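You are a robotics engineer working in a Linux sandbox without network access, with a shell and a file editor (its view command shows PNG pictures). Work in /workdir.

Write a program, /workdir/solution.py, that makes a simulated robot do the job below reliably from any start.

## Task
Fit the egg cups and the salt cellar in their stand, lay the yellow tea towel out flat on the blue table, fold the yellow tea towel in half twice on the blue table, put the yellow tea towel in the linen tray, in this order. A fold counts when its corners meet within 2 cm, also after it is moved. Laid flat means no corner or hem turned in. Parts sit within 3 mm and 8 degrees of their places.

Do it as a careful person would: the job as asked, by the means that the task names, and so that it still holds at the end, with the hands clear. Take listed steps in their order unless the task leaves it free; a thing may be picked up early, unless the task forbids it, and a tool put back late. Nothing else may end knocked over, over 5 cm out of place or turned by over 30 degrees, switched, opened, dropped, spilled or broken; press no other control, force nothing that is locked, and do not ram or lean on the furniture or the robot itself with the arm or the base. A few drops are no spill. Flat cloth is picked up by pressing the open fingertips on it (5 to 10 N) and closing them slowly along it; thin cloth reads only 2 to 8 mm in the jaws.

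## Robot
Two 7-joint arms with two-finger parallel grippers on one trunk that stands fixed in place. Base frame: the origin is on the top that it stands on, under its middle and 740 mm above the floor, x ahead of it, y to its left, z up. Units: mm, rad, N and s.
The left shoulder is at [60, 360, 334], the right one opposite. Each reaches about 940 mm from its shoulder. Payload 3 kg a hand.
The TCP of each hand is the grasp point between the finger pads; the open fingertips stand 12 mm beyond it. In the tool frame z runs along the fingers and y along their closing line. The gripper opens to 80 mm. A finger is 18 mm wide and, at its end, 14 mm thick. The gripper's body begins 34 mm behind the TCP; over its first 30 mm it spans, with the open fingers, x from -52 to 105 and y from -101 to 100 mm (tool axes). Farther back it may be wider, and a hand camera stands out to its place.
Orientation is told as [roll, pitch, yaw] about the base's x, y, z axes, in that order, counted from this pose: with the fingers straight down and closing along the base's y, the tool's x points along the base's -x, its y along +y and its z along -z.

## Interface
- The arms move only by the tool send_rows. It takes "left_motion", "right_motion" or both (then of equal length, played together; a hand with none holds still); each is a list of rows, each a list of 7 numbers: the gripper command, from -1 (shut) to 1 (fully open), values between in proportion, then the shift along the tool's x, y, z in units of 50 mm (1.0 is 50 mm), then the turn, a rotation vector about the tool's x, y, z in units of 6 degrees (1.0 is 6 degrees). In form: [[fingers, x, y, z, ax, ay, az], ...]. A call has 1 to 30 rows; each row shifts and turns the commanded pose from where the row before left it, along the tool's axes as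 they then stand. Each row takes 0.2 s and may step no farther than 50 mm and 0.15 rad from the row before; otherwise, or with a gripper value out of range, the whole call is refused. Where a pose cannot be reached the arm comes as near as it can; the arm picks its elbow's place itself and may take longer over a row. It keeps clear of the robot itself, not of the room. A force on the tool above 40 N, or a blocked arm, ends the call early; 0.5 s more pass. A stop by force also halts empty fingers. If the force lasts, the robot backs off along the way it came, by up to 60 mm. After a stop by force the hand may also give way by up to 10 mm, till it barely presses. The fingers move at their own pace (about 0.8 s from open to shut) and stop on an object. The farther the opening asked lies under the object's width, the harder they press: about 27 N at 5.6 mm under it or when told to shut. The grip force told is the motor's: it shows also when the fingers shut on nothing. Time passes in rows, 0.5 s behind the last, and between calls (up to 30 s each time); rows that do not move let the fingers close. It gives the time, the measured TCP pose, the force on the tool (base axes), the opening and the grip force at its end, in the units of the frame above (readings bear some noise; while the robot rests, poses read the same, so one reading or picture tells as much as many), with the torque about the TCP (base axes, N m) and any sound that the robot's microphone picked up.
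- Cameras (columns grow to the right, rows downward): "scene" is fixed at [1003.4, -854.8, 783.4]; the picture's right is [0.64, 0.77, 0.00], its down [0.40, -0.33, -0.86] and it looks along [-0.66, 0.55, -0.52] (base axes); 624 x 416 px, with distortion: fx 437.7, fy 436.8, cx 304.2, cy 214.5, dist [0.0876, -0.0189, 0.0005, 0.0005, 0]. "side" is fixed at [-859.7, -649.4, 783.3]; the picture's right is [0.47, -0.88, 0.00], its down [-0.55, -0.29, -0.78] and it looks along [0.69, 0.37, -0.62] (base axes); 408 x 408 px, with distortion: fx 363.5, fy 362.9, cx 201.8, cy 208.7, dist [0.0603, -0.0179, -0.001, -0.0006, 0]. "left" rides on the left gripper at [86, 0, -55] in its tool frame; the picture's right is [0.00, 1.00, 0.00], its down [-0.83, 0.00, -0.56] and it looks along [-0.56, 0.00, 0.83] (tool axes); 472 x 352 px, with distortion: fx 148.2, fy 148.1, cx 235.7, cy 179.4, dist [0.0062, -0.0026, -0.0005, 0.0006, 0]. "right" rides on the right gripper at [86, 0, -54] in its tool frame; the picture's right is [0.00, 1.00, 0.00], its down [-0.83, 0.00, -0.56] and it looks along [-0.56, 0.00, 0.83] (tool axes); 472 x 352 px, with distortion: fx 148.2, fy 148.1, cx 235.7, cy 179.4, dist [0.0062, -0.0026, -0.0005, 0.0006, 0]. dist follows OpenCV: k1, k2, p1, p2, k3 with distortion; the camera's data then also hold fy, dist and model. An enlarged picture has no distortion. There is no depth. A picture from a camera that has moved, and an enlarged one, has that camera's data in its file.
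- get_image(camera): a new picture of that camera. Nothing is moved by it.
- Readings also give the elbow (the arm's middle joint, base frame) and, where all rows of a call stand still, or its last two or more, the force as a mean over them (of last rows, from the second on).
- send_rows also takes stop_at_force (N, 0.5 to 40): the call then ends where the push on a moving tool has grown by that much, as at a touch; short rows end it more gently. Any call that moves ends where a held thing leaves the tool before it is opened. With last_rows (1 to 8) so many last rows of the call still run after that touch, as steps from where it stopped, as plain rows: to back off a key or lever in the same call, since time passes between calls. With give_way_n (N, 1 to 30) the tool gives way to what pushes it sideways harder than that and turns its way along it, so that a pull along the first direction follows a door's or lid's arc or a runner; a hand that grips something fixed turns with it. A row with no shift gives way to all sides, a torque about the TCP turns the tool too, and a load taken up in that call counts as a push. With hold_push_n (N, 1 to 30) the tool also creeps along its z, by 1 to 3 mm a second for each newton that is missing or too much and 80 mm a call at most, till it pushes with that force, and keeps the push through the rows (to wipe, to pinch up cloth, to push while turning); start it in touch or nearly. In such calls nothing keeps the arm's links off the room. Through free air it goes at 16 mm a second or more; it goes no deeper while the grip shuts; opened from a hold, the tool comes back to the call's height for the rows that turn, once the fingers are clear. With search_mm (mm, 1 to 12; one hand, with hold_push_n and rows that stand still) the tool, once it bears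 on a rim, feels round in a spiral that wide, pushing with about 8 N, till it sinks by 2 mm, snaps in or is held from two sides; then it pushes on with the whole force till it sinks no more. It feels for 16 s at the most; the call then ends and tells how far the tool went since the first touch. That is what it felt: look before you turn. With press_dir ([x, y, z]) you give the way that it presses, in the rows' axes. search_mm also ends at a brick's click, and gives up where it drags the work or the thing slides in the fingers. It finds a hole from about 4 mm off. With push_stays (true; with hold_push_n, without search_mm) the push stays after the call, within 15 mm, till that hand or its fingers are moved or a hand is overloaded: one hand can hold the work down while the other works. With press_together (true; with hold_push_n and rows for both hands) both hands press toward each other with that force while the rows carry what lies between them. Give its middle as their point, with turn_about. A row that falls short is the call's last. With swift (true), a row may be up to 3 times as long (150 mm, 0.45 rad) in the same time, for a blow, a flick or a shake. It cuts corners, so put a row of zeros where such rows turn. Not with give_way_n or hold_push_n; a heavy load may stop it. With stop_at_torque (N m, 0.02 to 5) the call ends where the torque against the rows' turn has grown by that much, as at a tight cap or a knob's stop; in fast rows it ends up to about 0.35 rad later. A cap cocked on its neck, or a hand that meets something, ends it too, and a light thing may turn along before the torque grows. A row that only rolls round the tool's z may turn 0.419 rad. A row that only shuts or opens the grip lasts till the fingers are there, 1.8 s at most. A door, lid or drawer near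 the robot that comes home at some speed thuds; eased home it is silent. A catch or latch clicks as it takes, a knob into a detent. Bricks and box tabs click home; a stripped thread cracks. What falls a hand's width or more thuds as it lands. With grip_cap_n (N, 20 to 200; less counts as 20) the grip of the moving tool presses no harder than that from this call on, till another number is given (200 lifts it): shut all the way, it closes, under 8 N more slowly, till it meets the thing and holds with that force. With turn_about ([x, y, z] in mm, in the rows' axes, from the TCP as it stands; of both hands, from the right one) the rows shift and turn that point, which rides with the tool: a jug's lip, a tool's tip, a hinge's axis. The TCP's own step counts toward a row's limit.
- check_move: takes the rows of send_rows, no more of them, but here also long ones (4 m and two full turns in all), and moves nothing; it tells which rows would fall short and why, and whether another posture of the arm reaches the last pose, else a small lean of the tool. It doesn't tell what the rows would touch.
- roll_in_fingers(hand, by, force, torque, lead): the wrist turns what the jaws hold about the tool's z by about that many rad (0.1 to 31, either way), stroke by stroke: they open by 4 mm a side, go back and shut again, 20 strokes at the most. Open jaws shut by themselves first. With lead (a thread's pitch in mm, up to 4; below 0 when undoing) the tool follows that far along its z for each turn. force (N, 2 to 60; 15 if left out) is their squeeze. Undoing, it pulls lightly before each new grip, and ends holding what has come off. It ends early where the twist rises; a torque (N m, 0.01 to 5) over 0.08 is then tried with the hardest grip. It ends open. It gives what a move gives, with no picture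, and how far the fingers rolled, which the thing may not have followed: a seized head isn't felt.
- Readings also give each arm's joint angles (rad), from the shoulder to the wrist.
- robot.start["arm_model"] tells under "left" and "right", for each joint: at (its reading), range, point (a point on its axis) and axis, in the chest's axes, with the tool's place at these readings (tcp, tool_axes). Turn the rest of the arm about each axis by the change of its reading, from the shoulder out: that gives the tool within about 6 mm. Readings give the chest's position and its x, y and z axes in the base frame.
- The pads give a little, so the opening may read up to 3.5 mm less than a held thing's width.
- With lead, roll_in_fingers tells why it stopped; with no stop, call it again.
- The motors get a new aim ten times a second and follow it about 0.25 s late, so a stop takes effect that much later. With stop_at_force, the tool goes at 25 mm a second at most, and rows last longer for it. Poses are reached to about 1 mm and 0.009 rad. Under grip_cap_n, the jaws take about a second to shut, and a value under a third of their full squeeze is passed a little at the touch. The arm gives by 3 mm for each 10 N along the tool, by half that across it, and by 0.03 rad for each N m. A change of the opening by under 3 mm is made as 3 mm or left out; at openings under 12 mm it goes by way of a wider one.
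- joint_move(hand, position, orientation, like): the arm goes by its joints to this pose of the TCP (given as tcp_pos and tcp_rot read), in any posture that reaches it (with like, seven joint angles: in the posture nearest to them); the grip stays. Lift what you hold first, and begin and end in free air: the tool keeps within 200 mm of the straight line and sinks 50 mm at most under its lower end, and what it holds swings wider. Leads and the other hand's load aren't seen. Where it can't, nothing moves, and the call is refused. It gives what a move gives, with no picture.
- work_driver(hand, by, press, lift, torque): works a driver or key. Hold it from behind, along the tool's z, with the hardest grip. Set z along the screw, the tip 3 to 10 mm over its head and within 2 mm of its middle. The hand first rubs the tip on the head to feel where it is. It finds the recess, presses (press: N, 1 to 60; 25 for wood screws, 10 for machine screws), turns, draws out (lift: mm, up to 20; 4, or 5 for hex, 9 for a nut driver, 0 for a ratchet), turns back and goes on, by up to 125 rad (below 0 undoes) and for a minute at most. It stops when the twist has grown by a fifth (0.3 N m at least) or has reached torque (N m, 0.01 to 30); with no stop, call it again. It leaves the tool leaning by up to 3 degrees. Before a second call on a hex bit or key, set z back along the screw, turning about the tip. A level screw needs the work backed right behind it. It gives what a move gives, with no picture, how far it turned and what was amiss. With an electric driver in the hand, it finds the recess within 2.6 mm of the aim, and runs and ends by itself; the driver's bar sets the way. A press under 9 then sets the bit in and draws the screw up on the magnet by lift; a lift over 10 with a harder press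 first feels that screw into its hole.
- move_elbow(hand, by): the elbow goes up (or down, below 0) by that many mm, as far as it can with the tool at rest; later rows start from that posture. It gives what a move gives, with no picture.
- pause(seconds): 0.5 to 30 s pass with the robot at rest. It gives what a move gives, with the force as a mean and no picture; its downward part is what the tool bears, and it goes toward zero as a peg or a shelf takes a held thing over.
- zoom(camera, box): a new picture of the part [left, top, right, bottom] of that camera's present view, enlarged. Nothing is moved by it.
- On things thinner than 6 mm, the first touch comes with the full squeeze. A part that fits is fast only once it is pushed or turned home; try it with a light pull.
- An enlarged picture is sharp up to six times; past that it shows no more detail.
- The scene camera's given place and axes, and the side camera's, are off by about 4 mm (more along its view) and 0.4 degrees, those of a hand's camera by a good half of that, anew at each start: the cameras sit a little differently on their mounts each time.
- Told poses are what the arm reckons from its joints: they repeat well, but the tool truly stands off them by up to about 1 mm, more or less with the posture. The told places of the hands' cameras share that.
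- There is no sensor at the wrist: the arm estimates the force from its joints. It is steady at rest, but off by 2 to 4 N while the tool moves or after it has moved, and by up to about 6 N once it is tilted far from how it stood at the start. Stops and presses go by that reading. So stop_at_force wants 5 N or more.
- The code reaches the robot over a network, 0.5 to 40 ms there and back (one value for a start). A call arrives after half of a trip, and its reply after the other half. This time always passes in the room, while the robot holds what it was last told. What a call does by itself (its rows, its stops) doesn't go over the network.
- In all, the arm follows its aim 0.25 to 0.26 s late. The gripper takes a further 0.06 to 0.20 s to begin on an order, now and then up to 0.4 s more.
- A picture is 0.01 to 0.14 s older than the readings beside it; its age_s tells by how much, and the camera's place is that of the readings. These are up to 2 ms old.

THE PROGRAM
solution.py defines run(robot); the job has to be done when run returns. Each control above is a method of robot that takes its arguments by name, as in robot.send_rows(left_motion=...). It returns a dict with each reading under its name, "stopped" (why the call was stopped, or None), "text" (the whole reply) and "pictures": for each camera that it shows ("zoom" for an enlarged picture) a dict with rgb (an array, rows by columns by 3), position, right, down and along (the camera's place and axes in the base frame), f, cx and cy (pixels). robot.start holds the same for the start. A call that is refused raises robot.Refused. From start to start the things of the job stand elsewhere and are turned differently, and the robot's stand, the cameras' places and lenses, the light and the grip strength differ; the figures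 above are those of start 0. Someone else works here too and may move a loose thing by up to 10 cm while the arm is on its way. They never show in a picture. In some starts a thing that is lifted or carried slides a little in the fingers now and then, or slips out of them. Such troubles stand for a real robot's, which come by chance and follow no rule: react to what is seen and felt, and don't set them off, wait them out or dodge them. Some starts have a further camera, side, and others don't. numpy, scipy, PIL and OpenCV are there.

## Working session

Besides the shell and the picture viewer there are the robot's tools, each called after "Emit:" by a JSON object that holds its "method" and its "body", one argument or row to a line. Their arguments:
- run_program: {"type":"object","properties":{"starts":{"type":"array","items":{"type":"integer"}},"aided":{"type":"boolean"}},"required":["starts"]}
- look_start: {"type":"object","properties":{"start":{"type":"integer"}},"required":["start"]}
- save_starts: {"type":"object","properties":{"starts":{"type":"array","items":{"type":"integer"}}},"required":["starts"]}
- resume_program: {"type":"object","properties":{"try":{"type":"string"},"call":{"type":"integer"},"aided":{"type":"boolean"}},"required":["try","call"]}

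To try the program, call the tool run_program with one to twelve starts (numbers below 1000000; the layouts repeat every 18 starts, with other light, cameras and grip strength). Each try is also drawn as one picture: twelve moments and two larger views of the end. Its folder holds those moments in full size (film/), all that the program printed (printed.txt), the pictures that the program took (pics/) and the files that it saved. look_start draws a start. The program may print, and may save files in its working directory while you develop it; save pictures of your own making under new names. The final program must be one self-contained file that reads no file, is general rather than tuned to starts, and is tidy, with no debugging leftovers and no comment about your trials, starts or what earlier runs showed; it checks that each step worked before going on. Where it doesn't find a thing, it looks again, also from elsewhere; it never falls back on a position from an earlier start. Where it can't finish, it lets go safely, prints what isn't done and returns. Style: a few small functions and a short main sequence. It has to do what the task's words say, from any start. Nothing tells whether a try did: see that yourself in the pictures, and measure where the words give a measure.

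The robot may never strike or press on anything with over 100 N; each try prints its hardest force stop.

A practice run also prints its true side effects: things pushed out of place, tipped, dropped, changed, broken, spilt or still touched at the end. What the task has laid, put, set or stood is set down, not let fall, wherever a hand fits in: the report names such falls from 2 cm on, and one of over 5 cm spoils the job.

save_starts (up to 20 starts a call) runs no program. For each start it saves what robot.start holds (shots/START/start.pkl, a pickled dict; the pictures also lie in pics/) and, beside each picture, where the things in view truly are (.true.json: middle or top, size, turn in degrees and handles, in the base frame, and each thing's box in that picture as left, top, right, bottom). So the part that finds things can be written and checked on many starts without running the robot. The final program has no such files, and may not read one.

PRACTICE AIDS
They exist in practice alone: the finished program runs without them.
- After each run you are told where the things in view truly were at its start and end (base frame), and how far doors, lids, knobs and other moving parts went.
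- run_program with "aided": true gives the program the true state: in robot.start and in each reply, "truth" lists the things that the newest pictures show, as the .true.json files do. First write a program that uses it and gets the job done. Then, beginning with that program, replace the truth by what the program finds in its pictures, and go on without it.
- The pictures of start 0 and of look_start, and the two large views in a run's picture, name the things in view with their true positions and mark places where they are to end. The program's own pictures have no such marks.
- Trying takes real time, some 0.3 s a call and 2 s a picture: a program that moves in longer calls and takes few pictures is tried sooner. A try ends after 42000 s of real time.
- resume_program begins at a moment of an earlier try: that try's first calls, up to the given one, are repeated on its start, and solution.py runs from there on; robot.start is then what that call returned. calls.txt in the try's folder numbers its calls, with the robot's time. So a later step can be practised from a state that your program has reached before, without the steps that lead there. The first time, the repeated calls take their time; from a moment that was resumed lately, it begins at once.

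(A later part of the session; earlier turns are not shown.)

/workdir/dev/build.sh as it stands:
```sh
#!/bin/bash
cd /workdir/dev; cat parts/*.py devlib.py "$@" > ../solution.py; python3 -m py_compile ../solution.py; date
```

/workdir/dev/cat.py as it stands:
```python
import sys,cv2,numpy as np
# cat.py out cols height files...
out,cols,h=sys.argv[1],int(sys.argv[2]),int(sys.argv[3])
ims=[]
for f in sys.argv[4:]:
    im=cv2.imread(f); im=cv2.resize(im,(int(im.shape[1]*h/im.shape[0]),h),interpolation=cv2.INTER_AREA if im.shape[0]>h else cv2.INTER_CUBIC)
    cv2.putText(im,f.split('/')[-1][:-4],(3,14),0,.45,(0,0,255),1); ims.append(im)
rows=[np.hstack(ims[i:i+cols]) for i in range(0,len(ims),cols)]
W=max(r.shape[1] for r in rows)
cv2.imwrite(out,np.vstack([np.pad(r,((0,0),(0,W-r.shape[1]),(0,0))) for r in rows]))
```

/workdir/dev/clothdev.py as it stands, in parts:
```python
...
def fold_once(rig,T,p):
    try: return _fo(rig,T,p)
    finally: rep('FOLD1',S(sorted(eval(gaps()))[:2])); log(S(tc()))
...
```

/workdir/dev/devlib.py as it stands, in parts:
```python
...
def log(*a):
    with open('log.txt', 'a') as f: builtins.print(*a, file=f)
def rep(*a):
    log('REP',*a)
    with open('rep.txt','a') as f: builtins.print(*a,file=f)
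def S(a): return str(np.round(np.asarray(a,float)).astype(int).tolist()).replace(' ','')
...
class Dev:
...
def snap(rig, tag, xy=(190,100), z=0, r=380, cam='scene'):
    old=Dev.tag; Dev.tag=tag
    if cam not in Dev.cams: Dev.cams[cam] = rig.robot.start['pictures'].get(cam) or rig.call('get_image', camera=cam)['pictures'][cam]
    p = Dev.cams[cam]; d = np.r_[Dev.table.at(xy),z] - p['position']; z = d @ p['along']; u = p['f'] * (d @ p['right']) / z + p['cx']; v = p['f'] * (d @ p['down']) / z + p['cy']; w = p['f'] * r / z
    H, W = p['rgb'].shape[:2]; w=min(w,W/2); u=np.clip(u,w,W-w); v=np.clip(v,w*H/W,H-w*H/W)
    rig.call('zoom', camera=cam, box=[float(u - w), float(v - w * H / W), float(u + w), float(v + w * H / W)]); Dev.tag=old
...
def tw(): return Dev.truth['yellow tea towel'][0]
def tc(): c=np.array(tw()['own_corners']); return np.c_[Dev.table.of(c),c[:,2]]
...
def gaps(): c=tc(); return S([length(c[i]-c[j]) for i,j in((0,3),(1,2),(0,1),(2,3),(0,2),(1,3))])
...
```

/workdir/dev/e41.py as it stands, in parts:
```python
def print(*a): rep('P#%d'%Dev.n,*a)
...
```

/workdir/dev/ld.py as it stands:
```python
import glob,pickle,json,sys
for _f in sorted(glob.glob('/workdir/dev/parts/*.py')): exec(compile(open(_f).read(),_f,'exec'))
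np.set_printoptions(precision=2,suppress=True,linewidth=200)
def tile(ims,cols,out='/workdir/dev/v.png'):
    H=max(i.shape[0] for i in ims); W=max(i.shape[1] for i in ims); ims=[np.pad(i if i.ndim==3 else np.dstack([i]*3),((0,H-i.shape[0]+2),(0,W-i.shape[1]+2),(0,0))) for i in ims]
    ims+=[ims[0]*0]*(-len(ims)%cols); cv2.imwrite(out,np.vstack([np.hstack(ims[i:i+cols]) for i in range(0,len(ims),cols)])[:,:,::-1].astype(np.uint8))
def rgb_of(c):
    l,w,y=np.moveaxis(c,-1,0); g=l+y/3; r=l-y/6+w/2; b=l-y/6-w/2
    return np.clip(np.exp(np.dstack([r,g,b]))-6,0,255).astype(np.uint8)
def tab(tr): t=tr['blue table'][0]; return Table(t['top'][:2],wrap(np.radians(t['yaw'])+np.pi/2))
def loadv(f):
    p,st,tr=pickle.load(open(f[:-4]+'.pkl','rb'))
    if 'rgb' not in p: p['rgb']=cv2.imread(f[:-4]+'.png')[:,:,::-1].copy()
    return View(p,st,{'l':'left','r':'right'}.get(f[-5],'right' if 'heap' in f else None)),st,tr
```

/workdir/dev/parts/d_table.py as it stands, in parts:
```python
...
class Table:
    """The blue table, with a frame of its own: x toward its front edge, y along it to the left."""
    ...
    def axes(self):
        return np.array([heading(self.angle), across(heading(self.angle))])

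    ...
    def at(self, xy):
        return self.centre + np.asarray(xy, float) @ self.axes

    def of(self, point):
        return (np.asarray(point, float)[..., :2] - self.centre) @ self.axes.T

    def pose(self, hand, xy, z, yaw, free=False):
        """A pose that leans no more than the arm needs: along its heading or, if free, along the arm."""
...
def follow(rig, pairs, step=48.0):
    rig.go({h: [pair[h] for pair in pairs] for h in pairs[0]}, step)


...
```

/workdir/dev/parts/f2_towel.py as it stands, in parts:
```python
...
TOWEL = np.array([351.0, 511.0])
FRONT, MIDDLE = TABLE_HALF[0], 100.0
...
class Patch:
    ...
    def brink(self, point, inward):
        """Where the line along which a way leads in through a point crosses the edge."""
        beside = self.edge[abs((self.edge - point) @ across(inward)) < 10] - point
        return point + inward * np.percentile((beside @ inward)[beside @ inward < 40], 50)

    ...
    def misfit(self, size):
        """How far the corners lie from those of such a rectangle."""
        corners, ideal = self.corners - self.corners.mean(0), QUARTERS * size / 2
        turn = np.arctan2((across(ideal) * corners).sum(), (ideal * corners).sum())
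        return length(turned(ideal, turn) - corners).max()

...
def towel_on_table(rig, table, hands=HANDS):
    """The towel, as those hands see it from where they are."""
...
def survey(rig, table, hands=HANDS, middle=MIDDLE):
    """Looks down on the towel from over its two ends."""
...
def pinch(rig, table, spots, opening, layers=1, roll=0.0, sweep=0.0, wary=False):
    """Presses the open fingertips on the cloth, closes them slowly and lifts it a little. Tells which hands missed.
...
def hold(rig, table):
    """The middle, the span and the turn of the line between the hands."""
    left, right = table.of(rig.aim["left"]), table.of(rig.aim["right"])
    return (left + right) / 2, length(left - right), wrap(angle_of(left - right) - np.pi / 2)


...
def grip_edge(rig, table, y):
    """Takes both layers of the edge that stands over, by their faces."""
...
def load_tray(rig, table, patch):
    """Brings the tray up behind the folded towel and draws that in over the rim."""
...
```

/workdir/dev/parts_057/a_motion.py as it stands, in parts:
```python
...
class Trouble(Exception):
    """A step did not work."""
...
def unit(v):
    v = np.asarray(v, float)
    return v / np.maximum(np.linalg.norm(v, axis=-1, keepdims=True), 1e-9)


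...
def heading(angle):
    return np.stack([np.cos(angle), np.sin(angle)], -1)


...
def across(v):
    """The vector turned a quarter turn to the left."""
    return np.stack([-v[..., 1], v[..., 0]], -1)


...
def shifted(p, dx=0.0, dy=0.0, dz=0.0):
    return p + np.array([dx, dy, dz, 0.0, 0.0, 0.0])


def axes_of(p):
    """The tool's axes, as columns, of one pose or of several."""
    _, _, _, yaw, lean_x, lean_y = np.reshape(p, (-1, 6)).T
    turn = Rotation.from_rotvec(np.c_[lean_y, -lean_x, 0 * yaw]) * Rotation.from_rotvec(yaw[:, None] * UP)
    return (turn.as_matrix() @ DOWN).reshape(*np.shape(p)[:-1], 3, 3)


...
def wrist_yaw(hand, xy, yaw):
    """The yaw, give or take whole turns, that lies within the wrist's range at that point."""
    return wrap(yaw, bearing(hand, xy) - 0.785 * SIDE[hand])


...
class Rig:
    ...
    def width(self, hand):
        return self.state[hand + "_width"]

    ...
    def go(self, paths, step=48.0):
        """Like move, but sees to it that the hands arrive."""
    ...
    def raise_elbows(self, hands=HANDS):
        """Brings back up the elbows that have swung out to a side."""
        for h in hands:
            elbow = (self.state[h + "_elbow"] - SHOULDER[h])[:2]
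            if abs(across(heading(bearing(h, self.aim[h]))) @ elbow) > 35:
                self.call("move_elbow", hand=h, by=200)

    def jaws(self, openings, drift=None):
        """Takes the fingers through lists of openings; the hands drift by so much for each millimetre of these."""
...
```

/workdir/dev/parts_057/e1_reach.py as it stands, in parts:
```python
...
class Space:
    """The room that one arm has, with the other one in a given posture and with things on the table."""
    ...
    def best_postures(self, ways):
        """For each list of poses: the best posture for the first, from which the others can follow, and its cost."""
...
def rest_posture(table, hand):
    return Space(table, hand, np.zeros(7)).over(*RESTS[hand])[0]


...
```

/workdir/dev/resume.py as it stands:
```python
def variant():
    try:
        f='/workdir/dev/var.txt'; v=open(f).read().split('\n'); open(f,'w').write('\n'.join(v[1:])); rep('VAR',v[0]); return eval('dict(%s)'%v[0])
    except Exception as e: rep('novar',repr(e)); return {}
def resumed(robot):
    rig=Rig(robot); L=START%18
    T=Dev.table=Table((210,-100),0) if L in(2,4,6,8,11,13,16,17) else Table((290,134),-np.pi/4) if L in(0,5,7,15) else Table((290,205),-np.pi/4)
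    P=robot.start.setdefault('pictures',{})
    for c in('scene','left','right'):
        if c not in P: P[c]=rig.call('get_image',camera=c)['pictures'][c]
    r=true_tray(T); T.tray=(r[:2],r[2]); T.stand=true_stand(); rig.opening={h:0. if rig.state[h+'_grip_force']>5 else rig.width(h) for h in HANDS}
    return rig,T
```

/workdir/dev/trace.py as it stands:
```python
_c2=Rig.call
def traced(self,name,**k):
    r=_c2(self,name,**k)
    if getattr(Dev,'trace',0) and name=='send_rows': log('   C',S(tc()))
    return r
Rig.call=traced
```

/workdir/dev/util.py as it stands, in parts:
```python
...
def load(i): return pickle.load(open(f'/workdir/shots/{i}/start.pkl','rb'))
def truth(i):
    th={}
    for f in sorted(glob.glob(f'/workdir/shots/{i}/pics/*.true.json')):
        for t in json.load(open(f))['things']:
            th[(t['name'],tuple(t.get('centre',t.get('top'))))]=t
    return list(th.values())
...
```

```bash
cd /workdir/runs; for s in $(ls -d 065_start* | sort -V); do echo "== ${s##*start}"; grep -E '^FOLD1|^F2|^PAT|^LD|^CHECK|^END|^sv.*\[|^pfol|^pmid|^P#' $s/rep.txt | cut -c1-110 | tr '\n' ';'; echo; done; cat ../dev/tr.py
```

```text
== 168
P#326 Beginning again with the towel, because the towel does not lie flat;pmid l1.9/22 r2.5/15;sv#782 A0.44 [359,211,362,217] m4;FOLD1 [9,15];pfol l2.1/19;sv#818 A0.27 [255,183,265,190] m8;F2 G31 x[0,-29,-27,-19] y[0,-10,-8,-2] z[1,3,3,10];sv#838 A0.27 [254,182,264,189] m7;pfol l12.2/19 r3.4/10;sv#856 A0.27 [256,184,264,189] m8;pfol l3.6/22 r3.4/9;sv#874 A0.27 [261,181,267,193] m10;pfol l6.1/5 r3.4/10;sv#892 A0.28 [262,180,268,194] m11;pfol l5.5/14 r2.5/14;P#908 Beginning again with the towel, because the towel slipped out of the fingers;P#982 The job is not done: the tray cannot be brought to its place;END #987 0.23 top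 64 [166,168,125,70] [166,125,168,70,235,86] t 1473;
== 169
pmid l2.3/40 rX;pmid r2.5/29;sv#413 A0.45 [367,217,378,218] m10;FOLD1 [30,51];P#413 Beginning again with the towel, because the first fold is not true;P#432 Beginning again with the towel, because a hand cannot get to its place;P#459 Beginning again with the towel, because a hand cannot get to its place;P#486 Beginning again with the towel, because a hand cannot get to its place;P#509 The job is not done: the towel is not folded and in the tray;END #514 0.48 top 38 [30,349,52,353] [30,52,349,353,383,319] t 801;
== 170
P#214 Beginning again with the towel, because a corner of the towel cannot be picked up;pmid l2.7/28 rX;pmid r2.7/27;sv#350 A0.44 [360,220,362,216] m3;FOLD1 [9,15];pfol l3.6/19;sv#384 A0.28 [257,185,262,193] m9;F2 G20 x[0,11,9,-2] y[0,5,1,-4] z[1,2,3,15];sv#402 A0.27 [256,185,261,192] m8;pfol l4.2/28 rX;sv#422 A0.27 [257,185,260,192] m8;pfol l4.5/28 r4.5/18;LD G23 x[0,3,2,-15] y[0,4,3,0] z[6,9,10,22];CHECK [21,6,2,22,5,23];CHECK [22,6,2,23,5,24];END #461 0.26 top 22 [22,2,6,23] [22,6,2,23,5,24] t 674;
== 171
P#102 Looking again, because the part is not in the fingers;P#298 Beginning again with the towel, because the towel does not lie flat;P#644 Beginning again with the towel, because the towel does not lie flat;P#946 Beginning again with the towel, because the towel does not lie flat;
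== 172
P#47 Looking again, because no arm can get at an egg cup;P#66 Looking again, because no arm can get at an egg cup;P#86 Looking again, because no arm can get at an egg cup;P#172 Beginning again with the towel, because stopped in row 3 (right hand): the force on the tool passed its ;P#312 Beginning again with the towel, because a corner of the towel cannot be picked up;P#428 Beginning again with the towel, because stopped in row 1 (left hand): the force on the tool passed its l;P#505 Beginning again with the towel, because stopped in row 1 (right hand): the force on the tool passed its ;P#525 The job is not done: the towel is not folded and in the tray;END #530 0.21 top 54 [165,204,147,107] [165,147,204,107,99,43] t 975;
== 173
pmid l2.7/25 r2.3/29;sv#284 A0.45 [360,220,361,221] m2;FOLD1 [5,5];pfol l2.0/25;sv#326 A0.26 [252,180,257,182] m4;F2 G19 x[0,-19,-3,-7] y[0,-1,2,0] z[1,1,7,8];PAT G19 x[0,-19,-3,-7] y[0,-1,2,0] z[1,1,7,8];sv#358 A0.26 [252,179,257,181] m4;pfol l3.5/29 r3.9/4;LD G19 x[0,-19,-18,-4] y[0,-4,0,5] z[6,7,12,15];CHECK [15,19,11,6,19,19];CHECK [16,20,11,6,20,18];END #398 0.26 top 37 [16,11,20,6] [16,20,11,6,20,18] t 587;
== 174
P#98 Looking again, because the part is not in the fingers;pmid l2.5/26 r2.5/27;sv#424 A0.44 [359,220,355,218] m1;FOLD1 [11,15];pfol l3.4/26;sv#457 A0.27 [264,183,271,181] m9;F2 G31 x[0,2,-1,-19] y[0,-1,-5,-19] z[1,2,2,15];sv#476 A0.27 [263,183,271,181] m8;pfol l4.4/27 r4.2/18;P#494 Beginning again with the towel, because a hand cannot get to its place;pmid l2.6/26 rX;pmid r2.6/19;sv#804 A0.44 [358,220,359,219] m1;FOLD1 [5,9];pfol l3.2/27;sv#841 A0.27 [258,182,260,184] m5;F2 G18 x[0,-4,-1,-12] y[0,-4,1,-3] z[2,3,9,15];sv#861 A0.27 [259,181,261,184] m5;pfol l4.3/27 rX;sv#879 A0.27 [259,182,261,183] m4;pfol l4.3/26 r3.6/27;P#897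 Beginning again with the towel, because a hand cannot get to its place;
== 175
P#49 Looking again, because the fingers met something on their way to an egg cup;P#204 Beginning again with the towel, because the towel slipped out of the fingers;pmid l2.5/24 r2.5/24;sv#466 A0.45 [360,221,359,222] m2;FOLD1 [8,27];pfol l2.8/16;sv#503 A0.28 [257,186,257,202] m14;F2 G64 x[0,-56,-40,-36] y[0,-31,-36,-26] z[1,1,7,9];P#504 Beginning again with the towel, because the second fold is not true;
== 176
P#31 Looking again, because the stand is no longer where it was;P#38 Looking again, because the salt cellar is no longer where it was;P#47 Looking again, because the salt cellar is no longer where it was;P#199 Beginning again with the towel, because the towel slipped out of the fingers;P#311 Beginning again with the towel, because stopped in row 3 (right hand): the force on the tool passed its ;pmid l2.7/25 r2.5/24;sv#402 A0.44 [359,220,369,216] m6;FOLD1 [26,43];pfol l2.1/25;sv#441 A0.28 [264,180,274,191] m12;F2 G65 x[0,-53,-36,-25] y[0,-37,-6,-7] z[1,1,3,13];P#442 Beginning again with the towel, because the second fold is not true;P#626 Beginning again with the towel, because two corners of the towel cannot be got;P#642 The job is not done: the towel is not folded and in the tray;END #647 0.43 top 44 [302,245,438,223] [302,438,245,223,225,389] t 1115;
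== 177
pmid l2.3/42 r2.3/42;sv#373 A0.43 [360,206,358,217] m6;FOLD1 [2,11];pfol l2.6/28;sv#412 A0.26 [258,181,254,185] m5;F2 G25 x[0,0,-22,-4] y[0,0,-11,-9] z[1,3,4,9];PAT G25 x[0,0,-22,-4] y[0,0,-11,-9] z[1,3,4,9];sv#445 A0.25 [250,179,248,179] m4;pfol l10.1/35 r2.3/41;sv#462 A0.26 [250,179,247,185] m6;pfol l3.2/42 r2.6/42;sv#479 A0.27 [252,181,260,189] m7;pfol l3.2/37 r2.3/41;sv#498 A0.27 [260,185,253,189] m8;pfol l3.2/42 r12.2/37;LD G40 x[0,3,-20,-31] y[0,7,-13,-14] z[6,7,9,13];CHECK [24,40,8,12,35,30];CHECK [24,40,8,13,35,30];END #534 0.28 top 28 [24,8,40,13] [24,40,8,13,35,30] t 814;
== 178
pmid l2.4/36 r2.4/36;sv#410 A0.44 [357,219,357,217] m1;FOLD1 [8,13];pfol l2.4/36;sv#447 A0.26 [251,183,249,196] m10;F2 G42 x[0,-33,-29,-35] y[0,-22,-18,-22] z[1,1,4,10];P#448 Beginning again with the towel, because the second fold is not true;P#594 Beginning again with the towel, because the towel slipped out of the fingers;P#784 Beginning again with the towel, because stopped in row 3 (right hand): the arm was blocked (arm near the;pmid l2.4/26 r2.8/26;sv#835 A0.44 [352,220,357,221] m2;FOLD1 [14,15];pfol l2.1/31;sv#873 A0.27 [250,183,254,191] m8;F2 G16 x[0,-11,2,-10] y[0,-1,-4,-5] z[2,2,4,14];sv#892 A0.27 [254,183,255,190] m8;pfol l3.1/36 r1.8/36;sv#911 A0.27 [257,186,254,194] m9;pfol l2.1/36 r3.1/36;sv#928 A0.26 [253,178,250,193] m10;pfol l3.8/37 r2.4/36;sv#946 A0.26 [246,179,249,191] m9;
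== 179
pmid l2.7/22 r2.5/33;sv#491 A0.44 [357,219,358,220] m0;FOLD1 [8,16];pfol l3.5/32;sv#525 A0.27 [257,182,260,188] m6;F2 G20 x[0,8,11,-8] y[0,5,3,-3] z[1,3,5,7];PAT G20 x[0,8,11,-8] y[0,4,3,-3] z[1,3,5,7];sv#557 A0.27 [252,182,258,187] m5;pfol l4.1/33 r2.2/11;sv#574 A0.27 [256,184,259,188] m6;pfol l4.1/33 r2.5/33;sv#592 A0.27 [254,184,259,188] m7;pfol l4.1/33 r2.2/24;sv#612 A0.27 [258,184,260,188] m6;pfol l4.6/10 r3.8/33;LD G46 x[0,15,19,-27] y[0,10,10,6] z[6,8,9,13];CHECK [46,18,4,29,22,42];CHECK [45,18,4,27,21,42];END #649 0.27 top 25 [45,4,18,27] [45,18,4,27,21,42] t 972;
import sys,re,numpy as np
L=open('/workdir/runs/%s/log.txt'%sys.argv[1]).read().split('\n'); lo,hi=int(sys.argv[2]),int(sys.argv[3])
for a,b in zip(L,L[1:]+['']):
    m=re.match(r'#(\d+) send_rows',a)
    if m and lo<=int(m[1])<=hi:
        hs=re.findall(r' ([lr]) \[(\S+) (\S+) (\S+) [^]]*\] F(\S+) w([\d.]+)',a); c=next((x for x in L[L.index(a)+1:L.index(a)+3] if x.startswith('   C')),'')
        print(m[1],*['%s%d,%d,%d w%.1f'%(h,float(x),float(y),float(z),float(w)) for h,x,y,z,F,w in hs],c[5:].replace('],[','|').strip('[]'),'STOP'*('stopped' in a))
```

```bash
cd /workdir/dev; cat > t27.py <<'E'
import sys,re,glob,numpy as np
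def A(s): return np.array(eval(s))
for d in sorted(glob.glob('/workdir/runs/%s_start*'%sys.argv[1])):
    L=open(d+'/log.txt').read().split('\n'); ev=[]; 
    for i,l in enumerate(L):
        if l.startswith('>> '): ev.append((l[3:],None,None))
        m=re.match(r'#(\d+) send_rows',l)
        if m:
            c=next((x for x in L[i+1:i+3] if x.startswith('   C')),None)
            if c: ev.append((int(m[1]),{h:(float(x),float(y),float(z)) for h,x,y,z in re.findall(r' ([lr]) \[(\S+) (\S+) (\S+) ',l)},A(c[5:])))
    idx=[i for i,e in enumerate(ev) if e[0]=='lay_hanging']
    for i in idx:
        seq=[e for e in ev[i+1:] ]
        st=next(k for k,e in enumerate(seq) if e[0]=='survey') if any(e[0]=='survey' for e in seq) else len(seq)
        seq=[e for e in seq[:st] if e[1]]
        if len(seq)<4: continue
        hang=seq[1]; z=hang[1]['l'][2]; end=seq[-1][2]
        two=z<250
        if two:
            j=max(k for k in range(i) if ev[k][0]=='fold_again'); b=next(e for e in ev[j:] if e[1])[2]
            o=np.lexsort((b[:,2],b[:,1]>28))
            ge=[e for e in ev[j:i] if e[1]]
            print(d[-3:],'F2 before x',b[o,0],'y',b[o,1],'| grip l %.0f r %.0f'%(ge[-1][1].get('l',seq[0][1]['l'])[1],ge[-1][1]['r'][1]),'| hang z',(z-hang[2][o,2]).round().astype(int),'y',hang[2][o,1],'| end x',end[o,0],'y',end[o,1],'z',end[o,2])
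        else:
            o=np.lexsort((end[:,2],end[:,1]>28))
            print(d[-3:],'F1 hang',(z-hang[2][o,2]).round().astype(int),'y',hang[2][o,1],'| end x',end[o,0],'y',end[o,1],'z',end[o,2])
E
python3 t27.py 065 | tr -s ' '; python3 - <<'E'
import pickle,glob
f=sorted(glob.glob('/workdir/runs/065_start173/s*corner*.pkl'))[-1]
print(pickle.load(open(f,'rb'))[2]['yellow tea towel'])
E
```

```text
168 F1 hang [253 249 254 250] y [-139 -135 212 202] | end x [397 397 400 405] y [-146 -137 210 205] z [-17 -15 -20 -7]
168 F2 before x [397 397 400 405] y [-146 -137 210 205] | grip l 37 r 32 | hang z [137 140 163 142] y [-75 -76 -63 -67] | end x [312 314 341 321] y [-84 -82 -74 -76] z [ 3 3 1 10]
169 F1 hang [268 232 247 254] y [-126 -161 186 219] | end x [404 389 402 402] y [-129 -164 189 220] z [-34 1 -17 -15]
170 F1 hang [253 252 250 245] y [-143 -153 202 186] | end x [389 401 398 404] y [-147 -153 206 202] z [-25 -18 -13 -8]
170 F2 before x [392 404 397 403] y [-147 -153 206 202] | grip l 23 r 26 | hang z [168 162 166 148] y [-69 -68 -71 -78] | end x [346 334 343 332] y [-70 -74 -73 -78] z [ 2 1 3 15]
173 F1 hang [256 254 252 248] y [-148 -144 204 195] | end x [402 400 400 399] y [-155 -150 200 195] z [ -9 -8 -14 -12]
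173 F2 before x [403 401 401 400] y [-155 -150 200 195] | grip l 25 r 22 | hang z [156 166 166 153] y [-68 -69 -67 -68] | end x [319 337 335 330] y [-75 -74 -72 -74] z [1 1 7 8]
174 F1 hang [255 250 251 255] y [-147 -147 198 199] | end x [398 403 393 405] y [-148 -148 201 204] z [-14 -4 -16 -8]
174 F2 before x [398 403 392 404] y [-148 -148 201 205] | grip l 26 r 28 | hang z [160 159 154 129] y [-72 -68 -76 -87] | end x [336 334 333 315] y [-73 -72 -77 -91] z [ 2 1 2 14]
174 F1 hang [252 249 250 243] y [-146 -145 197 190] | end x [403 399 398 402] y [-153 -147 200 197] z [-14 -9 -8 -5]
174 F2 before x [402 399 398 401] y [-153 -147 200 197] | grip l 24 r 21 | hang z [155 160 162 146] y [-76 -71 -71 -76] | end x [331 335 334 323] y [-79 -75 -74 -78] z [ 3 2 9 15]
175 F1 hang [252 248 249 248] y [-143 -140 204 205] | end x [398 404 403 403] y [-149 -141 198 205] z [-11 14 -12 -8]
175 F2 before x [397 403 403 403] y [-149 -141 198 205] | grip l 29 r 28 | hang z [201 153 165 146] y [-38 -46 -64 -81] | end x [375 319 339 335] y [-44 -75 -70 -80] z [1 1 9 7]
176 F1 hang [275 233 249 249] y [-138 -156 205 180] | end x [402 387 399 408] y [-140 -159 212 188] z [-35 0 0 2]
176 F2 before x [401 386 399 408] y [-140 -159 212 188] | grip l 19 r 23 | hang z [128 145 179 145] y [-95 -64 -60 -68] | end x [297 314 350 325] y [-105 -74 -68 -75] z [ 1 2 1 13]
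177 F1 hang [255 257 251 252] y [-142 -145 196 208] | end x [396 398 398 405] y [-151 -152 196 203] z [-15 -15 -17 -13]
177 F2 before x [396 398 397 404] y [-151 -151 196 203] | grip l 26 r 25 | hang z [170 147 169 160] y [-52 -63 -48 -58] | end x [334 312 334 330] y [-63 -74 -63 -72] z [1 4 3 9]
178 F1 hang [252 246 248 246] y [-143 -140 205 203] | end x [398 403 396 402] y [-147 -141 203 207] z [-18 -8 -15 -12]
178 F2 before x [399 404 396 402] y [-147 -141 203 207] | grip l 29 r 29 | hang z [181 152 149 129] y [-46 -63 -65 -76] | end x [349 316 320 313] y [-56 -78 -74 -78] z [ 1 1 4 11]
178 F1 hang [244 252 250 241] y [-145 -140 199 185] | end x [381 392 395 403] y [-149 -157 202 195] z [-17 -15 -15 -5]
178 F2 before x [381 392 395 403] y [-149 -157 202 195] | grip l 22 r 24 | hang z [165 163 170 151] y [-56 -61 -67 -67] | end x [348 337 350 338] y [-69 -70 -73 -74] z [ 2 2 4 14]
179 F1 hang [251 251 253 246] y [-142 -148 208 198] | end x [389 402 398 403] y [-146 -151 207 202] z [-16 -9 -12 -9]
179 F2 before x [389 402 398 403] y [-146 -151 207 202] | grip l 26 r 27 | hang z [165 158 168 145] y [-66 -71 -69 -79] | end x [330 322 333 314] y [-81 -86 -83 -89] z [4 1 5 7]
[{'name': 'yellow tea towel', 'centre': [342.0, 325.0, 9.0], 'corners': [[489.0, 269.0, 15.0], [451.0, 422.0, 8.0], [204.0, 398.0, 19.0], [240.0, 211.0, 6.0]], 'top_z': 37.0, 'own_corners': [[244.0, 215.0, 15.0], [240.0, 211.0, 6.0], [232.0, 229.0, 7.0], [236.0, 228.0, 12.0]], 'lies_open': 0.26}]
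```

```bash
cd /workdir/dev; python3 tr.py 065_start173 286 326 | cut -c1-150; ls ../runs/065_start173 | grep -E 'png' | tr '\n' ' '
```

```text
286 l166,23,101 w23.8 401,200,-14|401,-150,-8|403,-155,-9|400,195,-12 
288 r416,22,52 w80.0 401,200,-14|401,-150,-8|403,-155,-9|400,195,-12 
289 r365,22,0 w80.0 401,200,-14|401,-150,-8|403,-155,-9|400,195,-12 
290 r365,22,42 w80.0 405,199,-7|404,-149,0|406,-154,0|405,194,-5 
291 r393,22,17 w2.7 407,198,-7|406,-149,-2|409,-154,-2|407,193,-6 
292 l166,24,102 w57.7 408,198,-7|406,-149,-2|409,-154,-2|407,193,-6 
293 l166,24,44 w57.7 408,198,-7|406,-149,-2|409,-154,-2|407,193,-6 
294 l166,23,19 w57.7 407,198,-7|406,-149,-2|409,-154,-2|407,193,-6 
295 l166,23,18 w57.7 407,198,-7|406,-149,-2|409,-154,-2|407,193,-6 
296 l166,23,17 w57.7 408,198,-7|406,-149,-2|409,-154,-2|407,193,-6 
297 l166,23,16 w57.7 408,198,-7|406,-149,-2|409,-154,-2|407,193,-6 
298 l166,23,15 w57.7 408,198,-7|406,-149,-2|409,-154,-2|407,193,-6 
299 l166,23,14 w57.7 408,198,-7|406,-149,-2|409,-154,-2|407,193,-6 
300 l166,23,14 w57.7 408,198,-7|406,-149,-2|409,-154,-2|407,193,-6 
301 l166,23,14 w57.7 408,198,-7|406,-149,-2|409,-154,-2|407,193,-6 
302 l166,23,14 w2.3 397,199,-4|396,-149,1|398,-154,1|397,194,-2 
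303 l166,24,16 w2.3 397,199,-4|396,-149,0|398,-154,0|397,194,-3 
304 l166,24,16 w6.6 398,199,-4|397,-149,-1|399,-154,-1|398,193,-3 
305 l166,24,16 w2.0 398,199,-4|397,-149,-1|399,-154,-1|398,193,-3 
306 l167,23,55 w2.0 394,198,-1|394,-149,3|394,-153,3|394,193,0 
307 l131,24,51 w2.0 r357,22,45 w2.7 375,176,2|379,-126,7|378,-128,8|375,171,4 
308 r357,22,45 w23.8 375,176,2|379,-126,8|377,-127,8|374,171,4 
309 r407,22,53 w23.8 375,176,2|379,-126,8|377,-127,9|374,171,4 
310 r371,23,79 w80.0 375,176,2|379,-126,8|377,-127,9|374,171,4 
311 r352,22,26 w80.0 375,176,2|379,-126,8|377,-127,9|374,171,4 
312 r351,22,25 w4.3 380,161,2|381,-117,8|380,-118,9|378,159,4 
313 r351,22,50 w4.3 384,154,2|387,-109,8|385,-110,9|382,152,4 
315 l129,24,222 w2.0 r352,22,220 w4.3 378,22,56|380,13,55|379,15,64|377,25,68 
316 l429,181,221 w2.0 r429,-42,221 w4.3 422,-67,56|411,-69,56|412,-68,66|422,-68,69 
317 l199,180,24 w2.0 r199,-41,27 w5.5 343,-69,7|345,-72,1|330,-72,1|338,-72,8 
318 l199,182,21 w2.0 r198,-41,24 w6.2 342,-69,7|345,-72,1|330,-72,1|338,-71,8 
319 l199,182,21 w23.8 r198,-40,26 w24.2 335,-72,7|337,-74,1|319,-75,1|330,-74,8 
320 l198,182,51 w23.8 r197,-43,47 w24.2 335,-72,7|337,-74,1|319,-75,1|330,-74,8 
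321 l198,182,128 w23.8 r197,-42,124 w24.2 335,-72,7|338,-74,1|319,-75,1|331,-74,8 
322 l198,181,129 w23.8 r199,-41,130 w24.2 335,-72,7|338,-74,1|319,-75,1|331,-74,8 
323 l189,315,300 w23.8 r189,-115,299 w24.2 335,-72,7|338,-74,1|319,-75,1|331,-74,8 
film.png s01_survey_parts_r.png s02_look_closely_r.png s03_refit_stand_r.png s04_seat_part_r.png s05_seat_part_r.png s06_refit_stand_r.png s07_look_closely_r.png s08_refit_stand_r.png s09_seat_part_r.png s10_seat_part_r.png s11_refit_stand_r.png s12_look_closely_r.png s13_refit_stand_r.png s14_seat_part_r.png s15_seat_part_r.png s16_refit_stand_r.png s17_look_closely_r.png s18_refit_stand_r.png s19_seat_part_r.png s20_seat_part_r.png s21_refit_stand_r.png s22_look_closely_r.png s23_refit_stand_r.png s24_seat_part_r.png s25_seat_part_r.png s26_refit_stand_r.png s27_survey_parts_r.png s28_see_tray_l.png s29_see_tray_l.png s30_see_tray_l.png s31__l.png s32__r.png s33_fetch_towel_r.png s34__l.png s35__r.png s36_hold_corners_r.png s37_hold_long_edge_s.png s38_hold_long_edge_s.png s39_hold_long_edge_r.png s40_flatten_l.png s41_flatten_r.png s42_check_cameras_l.png s43_check_cameras_r.png s44_check_cameras_l.png s45_check_cameras_r.png s46_flatten_l.png s47_flatten_r.png s48_flatten_l.png s49_flatten_r.png s50_flat_s.png s51_fold_once_l.png s52_fold_once_r.png s53_ruck_s.png s54_fold_again_l.png s55_fold_again_r.png s56_corner_r.png s57__l.png s58__r.png s59_corner_r.png s60_see_tray_l.png s61_see_tray_l.png s62_load_tray_l.png s63_load_tray_r.png s64_loaded_s.png s65_see_tray_l.png s66_corner_l.png s67_see_tray_l.png s68_see_tray_l.png s69_see_tray_l.png s70_corner_l.png s71_end_s.png 
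```

```bash
cd /workdir/dev; cat e39.py; echo ----; cat e40.py; cat sub.py; cat mon.sh; cat cv.py; ls ../runs | tail -30 | tr '\n' ' '
```

```text
@guarded
def run(robot):
    rig,T=resumed(robot); rig.camera_error=dict(left=np.array([-4.2,.1]),right=np.array([1.7,1.]))
    p=survey(rig,T)
    Dev.trace=1
    try: p=fold_once(rig,T,p)
    except Trouble as e: rep(e); p=towel_on_table(rig,T)
    try: p=fold_again(rig,T,p)
    except Trouble as e: rep(e); p=towel_on_table(rig,T)
    rep('AT',Dev.n,S(p.corners))
    for y in(-45,185): snap(rig,'ridge',(215,y),10,110)
    rig.go({'right':[T.pose('right',(200,-150),170,np.pi/2)]}); Dev.tag='ridge'; look(rig,'right',square(T.at((215,-55)),50,10))
    slide_tray(rig,T,(135.,415.,np.pi/2),(65.,380.,np.pi/2),np.r_[p.near+[-155,0],np.pi/2]); p=survey(rig,T); rep(S(p.corners))
    P=T.pair(np.array([207.,70.]),224,100)
    rig.opening=dict(left=44.,right=44.); follow(rig,[P]); follow(rig,[T.pair(np.array([207.,70.]),224,22)],14.); snap(rig,'regrip',(215,70),10,180)
    rig.jaws({h:[36,28,20,12,0,0] for h in HANDS}); rep('regrip',*[rig.width(h) for h in HANDS])
    centre,angle=T.tray; span=226
    for inward,z in ((-140,75),(-80,85),(20,70),(60,45),(78,28)): follow(rig,[T.pair(centre+turned((-6.,inward),angle),span,z,angle-np.pi/2)],20.)
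    rig.grip(HANDS,24.); rig.rise(HANDS,100); snap(rig,'loaded',T.tray[0],0,220); tell('LOADED',gaps())
----
def rel(): c=tc(); return S(c[:,0]-c[3,0])+S(c[:,1]-c[3,1])+' x%d z%d'%(c[3,0],c[2,2])
@guarded
def run(robot):
    rig,T=resumed(robot); rig.camera_error=dict(left=np.array([-4.2,.1]),right=np.array([1.7,1.])); table=T
    slide_tray(rig,T,np.array([-25.,60.,1.68]))
    for V in eval(open('/workdir/dev/var.txt').read()):
        patch=survey(rig,T); rep('\n',V,rel())
        along = unit(patch.corners[3] - patch.corners[0]); inward = across(along); spots = {}
        for h, corner, inset in zip(HANDS, patch.corners[[0, 3]], V.get('ins',(22, -30))):
            point = corner + along * inset
            beside = patch.edge[abs((patch.edge - point) @ along) < 10]
            spots[h] = (point + inward * (((beside - point) @ inward).min() + V.get('d',13)), inward)
        rig.go({h: [table.pose(h, spots[h][0], 130, angle_of(along * SIDE[h]))] for h in HANDS}); Dev.trace=1
        pinch(rig, table, spots, V.get('o',42.0), layers=3, roll=V.get('roll',0.09), sweep=V.get('sw',-1.5)); rep('up',rel())
        rig.shift(HANDS,*-25*T.axes[0],step=12.); rep('drawn',rel()); rig.shift(HANDS,*-8*T.axes[0],-30,step=12.); Dev.trace=0
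        rig.grip(HANDS,24.); rig.rise(HANDS,30)
def sub(f,*pairs):
    s=open(f).read()
    for a,b in pairs:
        assert a in s,(f,a)
        s=s.replace(a,b)
    open(f,'w').write(s)
#!/bin/bash
# mon.sh cols height files... : montage, or a blank picture
rm -f /workdir/dev/v.png; c=$1; h=$2; shift 2; F=$(ls "$@" 2>/dev/null); [ -n "$F" ] && python3 /workdir/dev/cat.py /workdir/dev/v.png $c $h $F
from ld import *
# cv.py cols run:start:lo:hi:corners ... : close views of corners (0 near left,1 far left,2 far right,3 near right)
import re,util
ims=[]
for a in sys.argv[2:]:
    r,s,lo,hi,ks=a.split(':'); R=f'/workdir/runs/{r}_start{s}/'; T=tab({t['name']:[t] for t in util.truth(int(s)%18)})
    L=[(int(m[1]),m[2]) for m in re.finditer(r'^#(\d+) (s\d+_\S*_[lr])$',open(R+'log.txt').read(),re.M) if int(lo)<=int(m[1])<=int(hi)]
    for k in map(int,ks):
      for n,f in L:
        if (k<2)!=(f[-1]=='l') or 'tray' in f: continue
        v,st,tr=loadv(R+f+'.png')
        if tr['yellow tea towel'][0]['lies_open']<.8: continue
        C=np.array(tr['yellow tea towel'][0]['own_corners']); c=T.of(C); j=np.argmax((c-c.mean(0))@QUARTERS[k])
        m=c[j]+unit(c.mean(0)-c[j])*15; g=lattice(m-55,m+55,.8); col,seen=v.sample(lifted(T.at(g),3.)); im=np.ascontiguousarray(rgb_of(col)); cv2.circle(im,tuple(((c[j]-g[0,0])/.8)[::-1].astype(int).tolist()),2,(255,0,0),-1)
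        cv2.putText(im,f'{n} k{k} z{C[j,2]:.0f}',(2,12),0,.4,(0,0,0)); ims.append(im)
print(len(ims)); tile(ims,int(sys.argv[1]))
057_start157 057_start158 057_start159 057_start160 057_start161 057_start162 057_start163 057_start164 057_start165 057_start166 057_start167 058_start115 059_start115 060_start115 061_start115 062_start115 063_start115 064_start115 065_start168 065_start169 065_start170 065_start171 065_start172 065_start173 065_start174 065_start175 065_start176 065_start177 065_start178 065_start179 
```

```bash
cd /workdir/dev; cp -r parts parts_065; cat > e42.py <<'E'
def stack(): c=tc(); return 'G%d x%s y%s z%s'%(max(eval(gaps())),S(c[:,0]-c[0,0]),S(c[:,1]-c[0,1]),S(c[:,2]))
def edge_pair(table,centre,span,z,turn,roll,lean=.8,lead=0.):
    pair=table.pair(centre,span,z,turn); xy=pair['right'][:2]-lead*table.axes[0]
    pair['right']=pose(xy,z,wrist_yaw('right',xy,table.angle+turn+roll),lean*heading(table.angle+np.pi/2+turn)); return pair
def fold_again(rig,table,patch,V):
    way, y = unit(patch.far - patch.near), patch.far[1]
    near = patch.brink(patch.near, way) + 13 * way
    rig.go({"right": [table.pose("right", (260, y - 260), 300, np.pi / 2)], "left": [table.pose("left", near, 200, 0.0)]})
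    rig.go({"left": [table.pose("left", near, 100, 0.0)]})
    grip_edge(rig, table, y+V.get('dy',0))
    if all(pinch(rig, table, {"left": (near + deeper * way, across(way))}, 58.0, layers=2) for deeper in (0, 4, 8)): raise Trouble("no")
    rep('grips',Dev.n,rig.width('left'),rig.width('right'))
    centre, span, turn = hold(rig, table); lean=V.get('lean',.8); span+=V.get('ds',2)
    follow(rig,[edge_pair(table,centre+[dx,0],span,z,turn,0,lean) for dx,z in((-5,88),(-20,220))]); rig.raise_elbows()
    centre=centre-[20,0]; x,y=FRONT-176,MIDDLE-30; out=np.array([FRONT+55,y])
    follow(rig,[edge_pair(table,centre+(out-centre)*k*k,span,220,turn*(1-k),0,lean) for k in np.linspace(0,1,7)[1:]],40.); rig.raise_elbows()
    rep('hang',stack(),rig.width('right')); snap(rig,'hang',(430,70),130,200)
    lead=V.get('lead',0)
    follow(rig,[edge_pair(table,np.array([a,y]),span,z,0,r,lean,lead*r/1.57) for a,z,r in((out[0],93,0),(FRONT-10,75,.15),(x+70,57,1.2),(x+20,32,1.5),(x,24,1.57))],28.)
    rep('laid',stack(),rig.width('right')); snap(rig,'laid',(260,0),0,130)
    rig.jaws({'left':[24.],'right':[V.get('open',14.)]}); rep('open',stack())
    rig.go({'right':[shifted(rig.aim['right'],*(-50*axes_of(rig.aim['right'])[:,2]))],'left':[shifted(rig.aim['left'],dz=30)]},14.)
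    patch=survey(rig,table); rep('F2',stack(),'m%d'%patch.misfit(TOWEL/2)); snap(rig,'folded',(260,0),0,130)
    return patch
@guarded
def run(robot):
    rig,T=resumed(robot); rig.camera_error=dict(left=np.array([-4.2,.1]),right=np.array([1.7,1.])); V=variant()
    p=survey(rig,T) if tw()['lies_open']>.8 else towel_on_table(rig,T)
    if tw()['lies_open']>.8: p=fold_once(rig,T,p); rep('AT',Dev.n,S(tc()))
    Dev.trace=1
    p=fold_again(rig,T,p,V)
    if V.get('load'): load_tray(rig,T,p); rep('LD',stack())
E
echo "load=1" > var.txt; ./build.sh cupdev.py clothdev.py resume.py trace.py e42.py
```

```text
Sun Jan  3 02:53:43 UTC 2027
```

Emit:
{"method": "resume_program", "body": {
  "try": "029_start115",
  "call": 309,
  "aided": true
}}

```text
start 115: the program ran to its end; ended at 588 s after 52 calls; force stops 4, the hardest at 73 N; side effects: drying towel is still touched; picture: runs/066_start115/film.png
truly, at the start (base frame, mm): egg cup stand middle [238.0, -251.0, 8.0], turned -89.0 degrees; banded egg cup middle [-16.0, -155.0, 26.0], turned 48.0 degrees; banded egg cup middle [132.0, -134.0, 26.0], turned 50.0 degrees; banded egg cup middle [337.0, -92.0, 26.0], turned -60.0 degrees; banded egg cup middle [78.0, -209.0, 26.0], turned -65.0 degrees; blue salt cellar middle [414.0, -118.0, 35.0], turned 86.0 degrees; yellow tea towel middle [-417.0, -422.0, 23.0], its own corners [[-261.0, -449.0, 1.0], [-377.0, -443.0, 1.0], [-454.0, -329.0, 24.0], [-500.0, -543.0, 1.0]], 25% lying open; linen tray inside top [625.0, 361.0, 5.0], turned -117.0 degrees
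truly, at the end (base frame, mm): egg cup stand middle [241.0, -248.0, 8.0], turned -89.0 degrees; banded egg cup middle [279.0, -207.0, 34.0], turned 3.0 degrees; banded egg cup middle [202.0, -289.0, 34.0], turned 171.0 degrees; banded egg cup middle [281.0, -288.0, 34.0], turned -150.0 degrees; banded egg cup middle [199.0, -208.0, 34.0], turned -50.0 degrees; blue salt cellar middle [241.0, -248.0, 43.0], turned 116.0 degrees; yellow tea towel middle [535.0, -22.0, 9.0], its own corners [[508.0, -169.0, 2.0], [515.0, -165.0, 3.0], [490.0, -147.0, 9.0], [511.0, -167.0, 1.0]], 23% lying open; blue table top [290.0, 134.0, 0.0], turned -135.0 degrees; linen tray inside top [513.0, 547.0, 5.0], turned -138.0 degrees; linen tray middle [513.0, 547.0, 15.0], turned 42.0 degrees
```

```bash
cd /workdir/dev; cat ../runs/066_start115/rep.txt | cut -c1-160; ./mon.sh 3 330 ../runs/066_start115/s*{hang,laid,folded}*.png; grep -n "stopped" ../runs/066_start115/log.txt | cut -c1-420
```

```text
VAR load=1
F#6 z[8,2,1,1] off[2,8,3,4] tip[6,12,1,2] m5 
!53 N  #14 pinch_middle
pmid l2.6/30 r2.3/30
sv#29 A0.44 [360,218,359,219] m2
FOLD1 [10,11]
AT 29 [[399,-153,-16],[399,199,-16],[403,194,-8],[404,-156,-7]]
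p l2.6/28
grips 47 2.6 2.6
hang G36 x[0,17,35,0] y[0,10,2,6] z[81,63,86,77] 2.6
!73 N  #52 
EXC #52 Trouble('stopped in row 21 (right hand): the force on the tool passed its limit at 73 N (the readings are from after the stop); the commanded pose is  [
22:#14 send_rows t 515.0 l [37.0 102.1 15.3 0.7 -0.2 -0.0] F[1,-3,0] w57.8/0.0 q[0.32,0.36,0.08,2.73,-0.45,0.07,0.07] e[237,295,601] r [358.0 105.6 13.5 180.7 -0.1 -0.0] F[-1,0,-2] w57.4/0.0 q[0.56,0.77,-0.04,1.81,0.06,0.56,-1.89] e[299,-215,503] stopped in row 1 (left hand): the force on the tool passed its limit at 53 N (the readings
93:#52 send_rows t 587.5 l [221.2 181.7 30.6 -89.8 0.2 -4.5] F[0,-3,-2] w2.6/28.2 q[0.26,0.61,0.18,2.08,-0.06,0.48,-1.9] e[296,282,546] r [222.5 -41.1 33.3 85.1 -0.2 44.9] F[3,1,0] w2.6/31.0 q[1.69,0.64,-0.81,2.48,2.82,0.62,-2.33] e[92,-120,553] stopped in row 21 (right hand): the force on the tool passed its limit at 73 N (the readin
110:<run_path>.Trouble: stopped in row 21 (right hand): the force on the tool passed its limit at 73 N (the readings are from after the stop); the commanded pose is now the measured one
112:REP EXC #52 Trouble('stopped in row 21 (right hand): the force on the tool passed its limit at 73 N (the readings are from after the stop); the commanded pose is  ['fold_again', 'follow', 'go']
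```

View /workdir/dev/v.png

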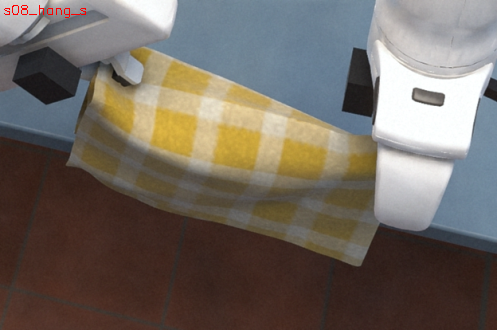

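```bash
cd /workdir/dev; cat > t28.py <<'E'
exec(''.join(open('parts/'+f).read() for f in sorted(__import__('os').listdir('parts'))))
import util
np.set_printoptions(precision=2,suppress=True,linewidth=200)
TS={'A':Table((210,-100),0),'B':Table((290,134),-np.pi/4),'C':Table((290,205),-np.pi/4)}
for L in range(18):
    k='A' if L in(2,4,6,8,11,13,16,17) else 'B' if L in(0,5,7,15) else 'C'
    t=next(t for t in util.truth(L) if t['name']=='egg cup stand'); print(k,TS[k].of(t['centre']).round().astype(int),end=' ')
print()
for k,T in TS.items():
    sp=Space(T,'right',rest_posture(T,'left'))
    for y,z,yaw,lean in [(-140,17,90,(-.8,0)),(-140,17,270,(-.8,0)),(-70,100,0,(-.7,0)),(-70,100,180,(-.7,0)),(25,150,0,(-.6,0)),(25,150,180,(-.6,0)),(180,20,-90,(-.45,.1)),(180,20,90,(-.45,.1)),(160,20,-90,(-.6,.2)),(160,20,90,(-.6,.2)),(90,-10,90,(-.8,0)),(90,-10,90,(-.75,.2))]:
        p=pose(T.at((392 if z>0 else 420,y)),z,np.radians(yaw)+T.angle,np.array(lean)@T.axes)
        j,c=sp.best_postures(p[None,None]); print(k,y,z,yaw,lean,j[0],'%.0f'%c[0])
E
python3 t28.py
```

```text
B [ 279 -371] C [ 222 -417] A [ 264 -402] C [ 265 -398] A [ 238 -440] B [ 266 -342] A [ 263 -343] B [ 235 -309] A [ 272 -336] C [ 285 -375] C [ 230 -414] A [ 252 -438] C [ 293 -392] A [ 300 -409] C [ 234 -414] B [ 287 -373] A [ 251 -403] A [ 266 -364] 
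A -140 17 90 (-0.8, 0) [ 0.17  0.99 -0.    1.37  0.12  1.58 -1.45] 221
A -140 17 270 (-0.8, 0) [0.17 0.99 0.   1.37 0.12 1.58 1.69] 221
A -70 100 0 (-0.7, 0) [0.27 0.8  0.   1.46 0.17 1.56 0.21] 0
A -70 100 180 (-0.7, 0) [ 0.27  0.8   0.01  1.46  0.17  1.56 -2.93] 0
A 25 150 0 (-0.6, 0) [0.41 0.75 0.   1.39 0.22 1.56 0.34] 0
A 25 150 180 (-0.6, 0) [ 0.4   0.75  0.01  1.39  0.22  1.55 -2.8 ] 0
A 180 20 -90 (-0.45, 0.1) [ 0.95  1.22 -0.61  1.06  0.91  1.45  1.82] 19
A 180 20 90 (-0.45, 0.1) [ 0.59  1.11  0.01  1.1   0.34  1.27 -1.13] 15
A 160 20 -90 (-0.6, 0.2) [ 0.73  1.2  -0.36  1.01  0.79  1.51  1.81] 72
A 160 20 90 (-0.6, 0.2) [ 0.53  1.16  0.    1.03  0.47  1.41 -1.22] 70
A 90 -10 90 (-0.8, 0) [  nan   nan   nan   nan   nan   nan -3.55] inf
A 90 -10 90 (-0.75, 0.2) [ 0.39  1.49  0.05  0.52  0.41  1.76 -1.21] 494
B -140 17 90 (-0.8, 0) [ 0.07  0.58  0.01  2.2   0.67  1.06 -1.26] 222
B -140 17 270 (-0.8, 0) [ 0.3   0.6  -0.22  2.19  0.79  1.13  1.8 ] 224
B -70 100 0 (-0.7, 0) [ 0.18  0.44 -0.    2.13  0.63  1.12  0.52] 1
B -70 100 180 (-0.7, 0) [ 0.17  0.44  0.    2.13  0.63  1.11 -2.62] 1
B 25 150 0 (-0.6, 0) [0.27 0.49 0.   1.88 0.57 1.16 0.73] 1
B 25 150 180 (-0.6, 0) [ 0.27  0.49  0.01  1.88  0.56  1.16 -2.41] 1
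B 180 20 -90 (-0.45, 0.1) [-0.19  1.31  0.89  1.29 -0.52  0.97 -3.37] 19
B 180 20 90 (-0.45, 0.1) [ 0.4   1.03  0.    1.28  0.55  0.98 -0.73] 15
B 160 20 -90 (-0.6, 0.2) [-0.4   1.45  1.08  1.4  -0.63  0.94 -3.39] 75
B 160 20 90 (-0.6, 0.2) [ 0.36  0.99  0.01  1.39  0.77  0.99 -0.93] 70
B 90 -10 90 (-0.8, 0) [ 0.24  1.09 -0.    1.3   0.69  1.32 -0.92] 549
B 90 -10 90 (-0.75, 0.2) [ 0.24  0.99  0.    1.5   0.85  1.1  -1.12] 494
C -140 17 90 (-0.8, 0) [ 0.22  0.6  -0.    2.17  0.78  1.03 -1.21] 223
C -140 17 270 (-0.8, 0) [ 0.65  0.66 -0.43  2.15  1.01  1.21  1.81] 225
C -70 100 0 (-0.7, 0) [0.3  0.47 0.   2.08 0.7  1.08 0.59] 1
C -70 100 180 (-0.7, 0) [ 0.31  0.47 -0.    2.08  0.7   1.09 -2.55] 1
C 25 150 0 (-0.6, 0) [ 0.38  0.54 -0.    1.79  0.61  1.15  0.82] 1
C 25 150 180 (-0.6, 0) [ 0.38  0.54  0.    1.79  0.61  1.14 -2.32] 1
C 180 20 -90 (-0.45, 0.1) [ 0.03  1.34  0.8   1.07 -0.39  1.   -3.37] 18
C 180 20 90 (-0.45, 0.1) [ 0.49  1.16  0.01  1.06  0.54  1.03 -0.6 ] 15
C 160 20 -90 (-0.6, 0.2) [-0.2   1.44  1.02  1.25 -0.53  0.92 -3.38] 74
C 160 20 90 (-0.6, 0.2) [ 0.45  1.08  0.01  1.23  0.77  1.   -0.82] 70
C 90 -10 90 (-0.8, 0) [ 0.33  1.16  0.    1.17  0.73  1.32 -0.83] 549
C 90 -10 90 (-0.75, 0.2) [ 0.35  1.04  0.    1.4   0.89  1.08 -1.03] 494
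```

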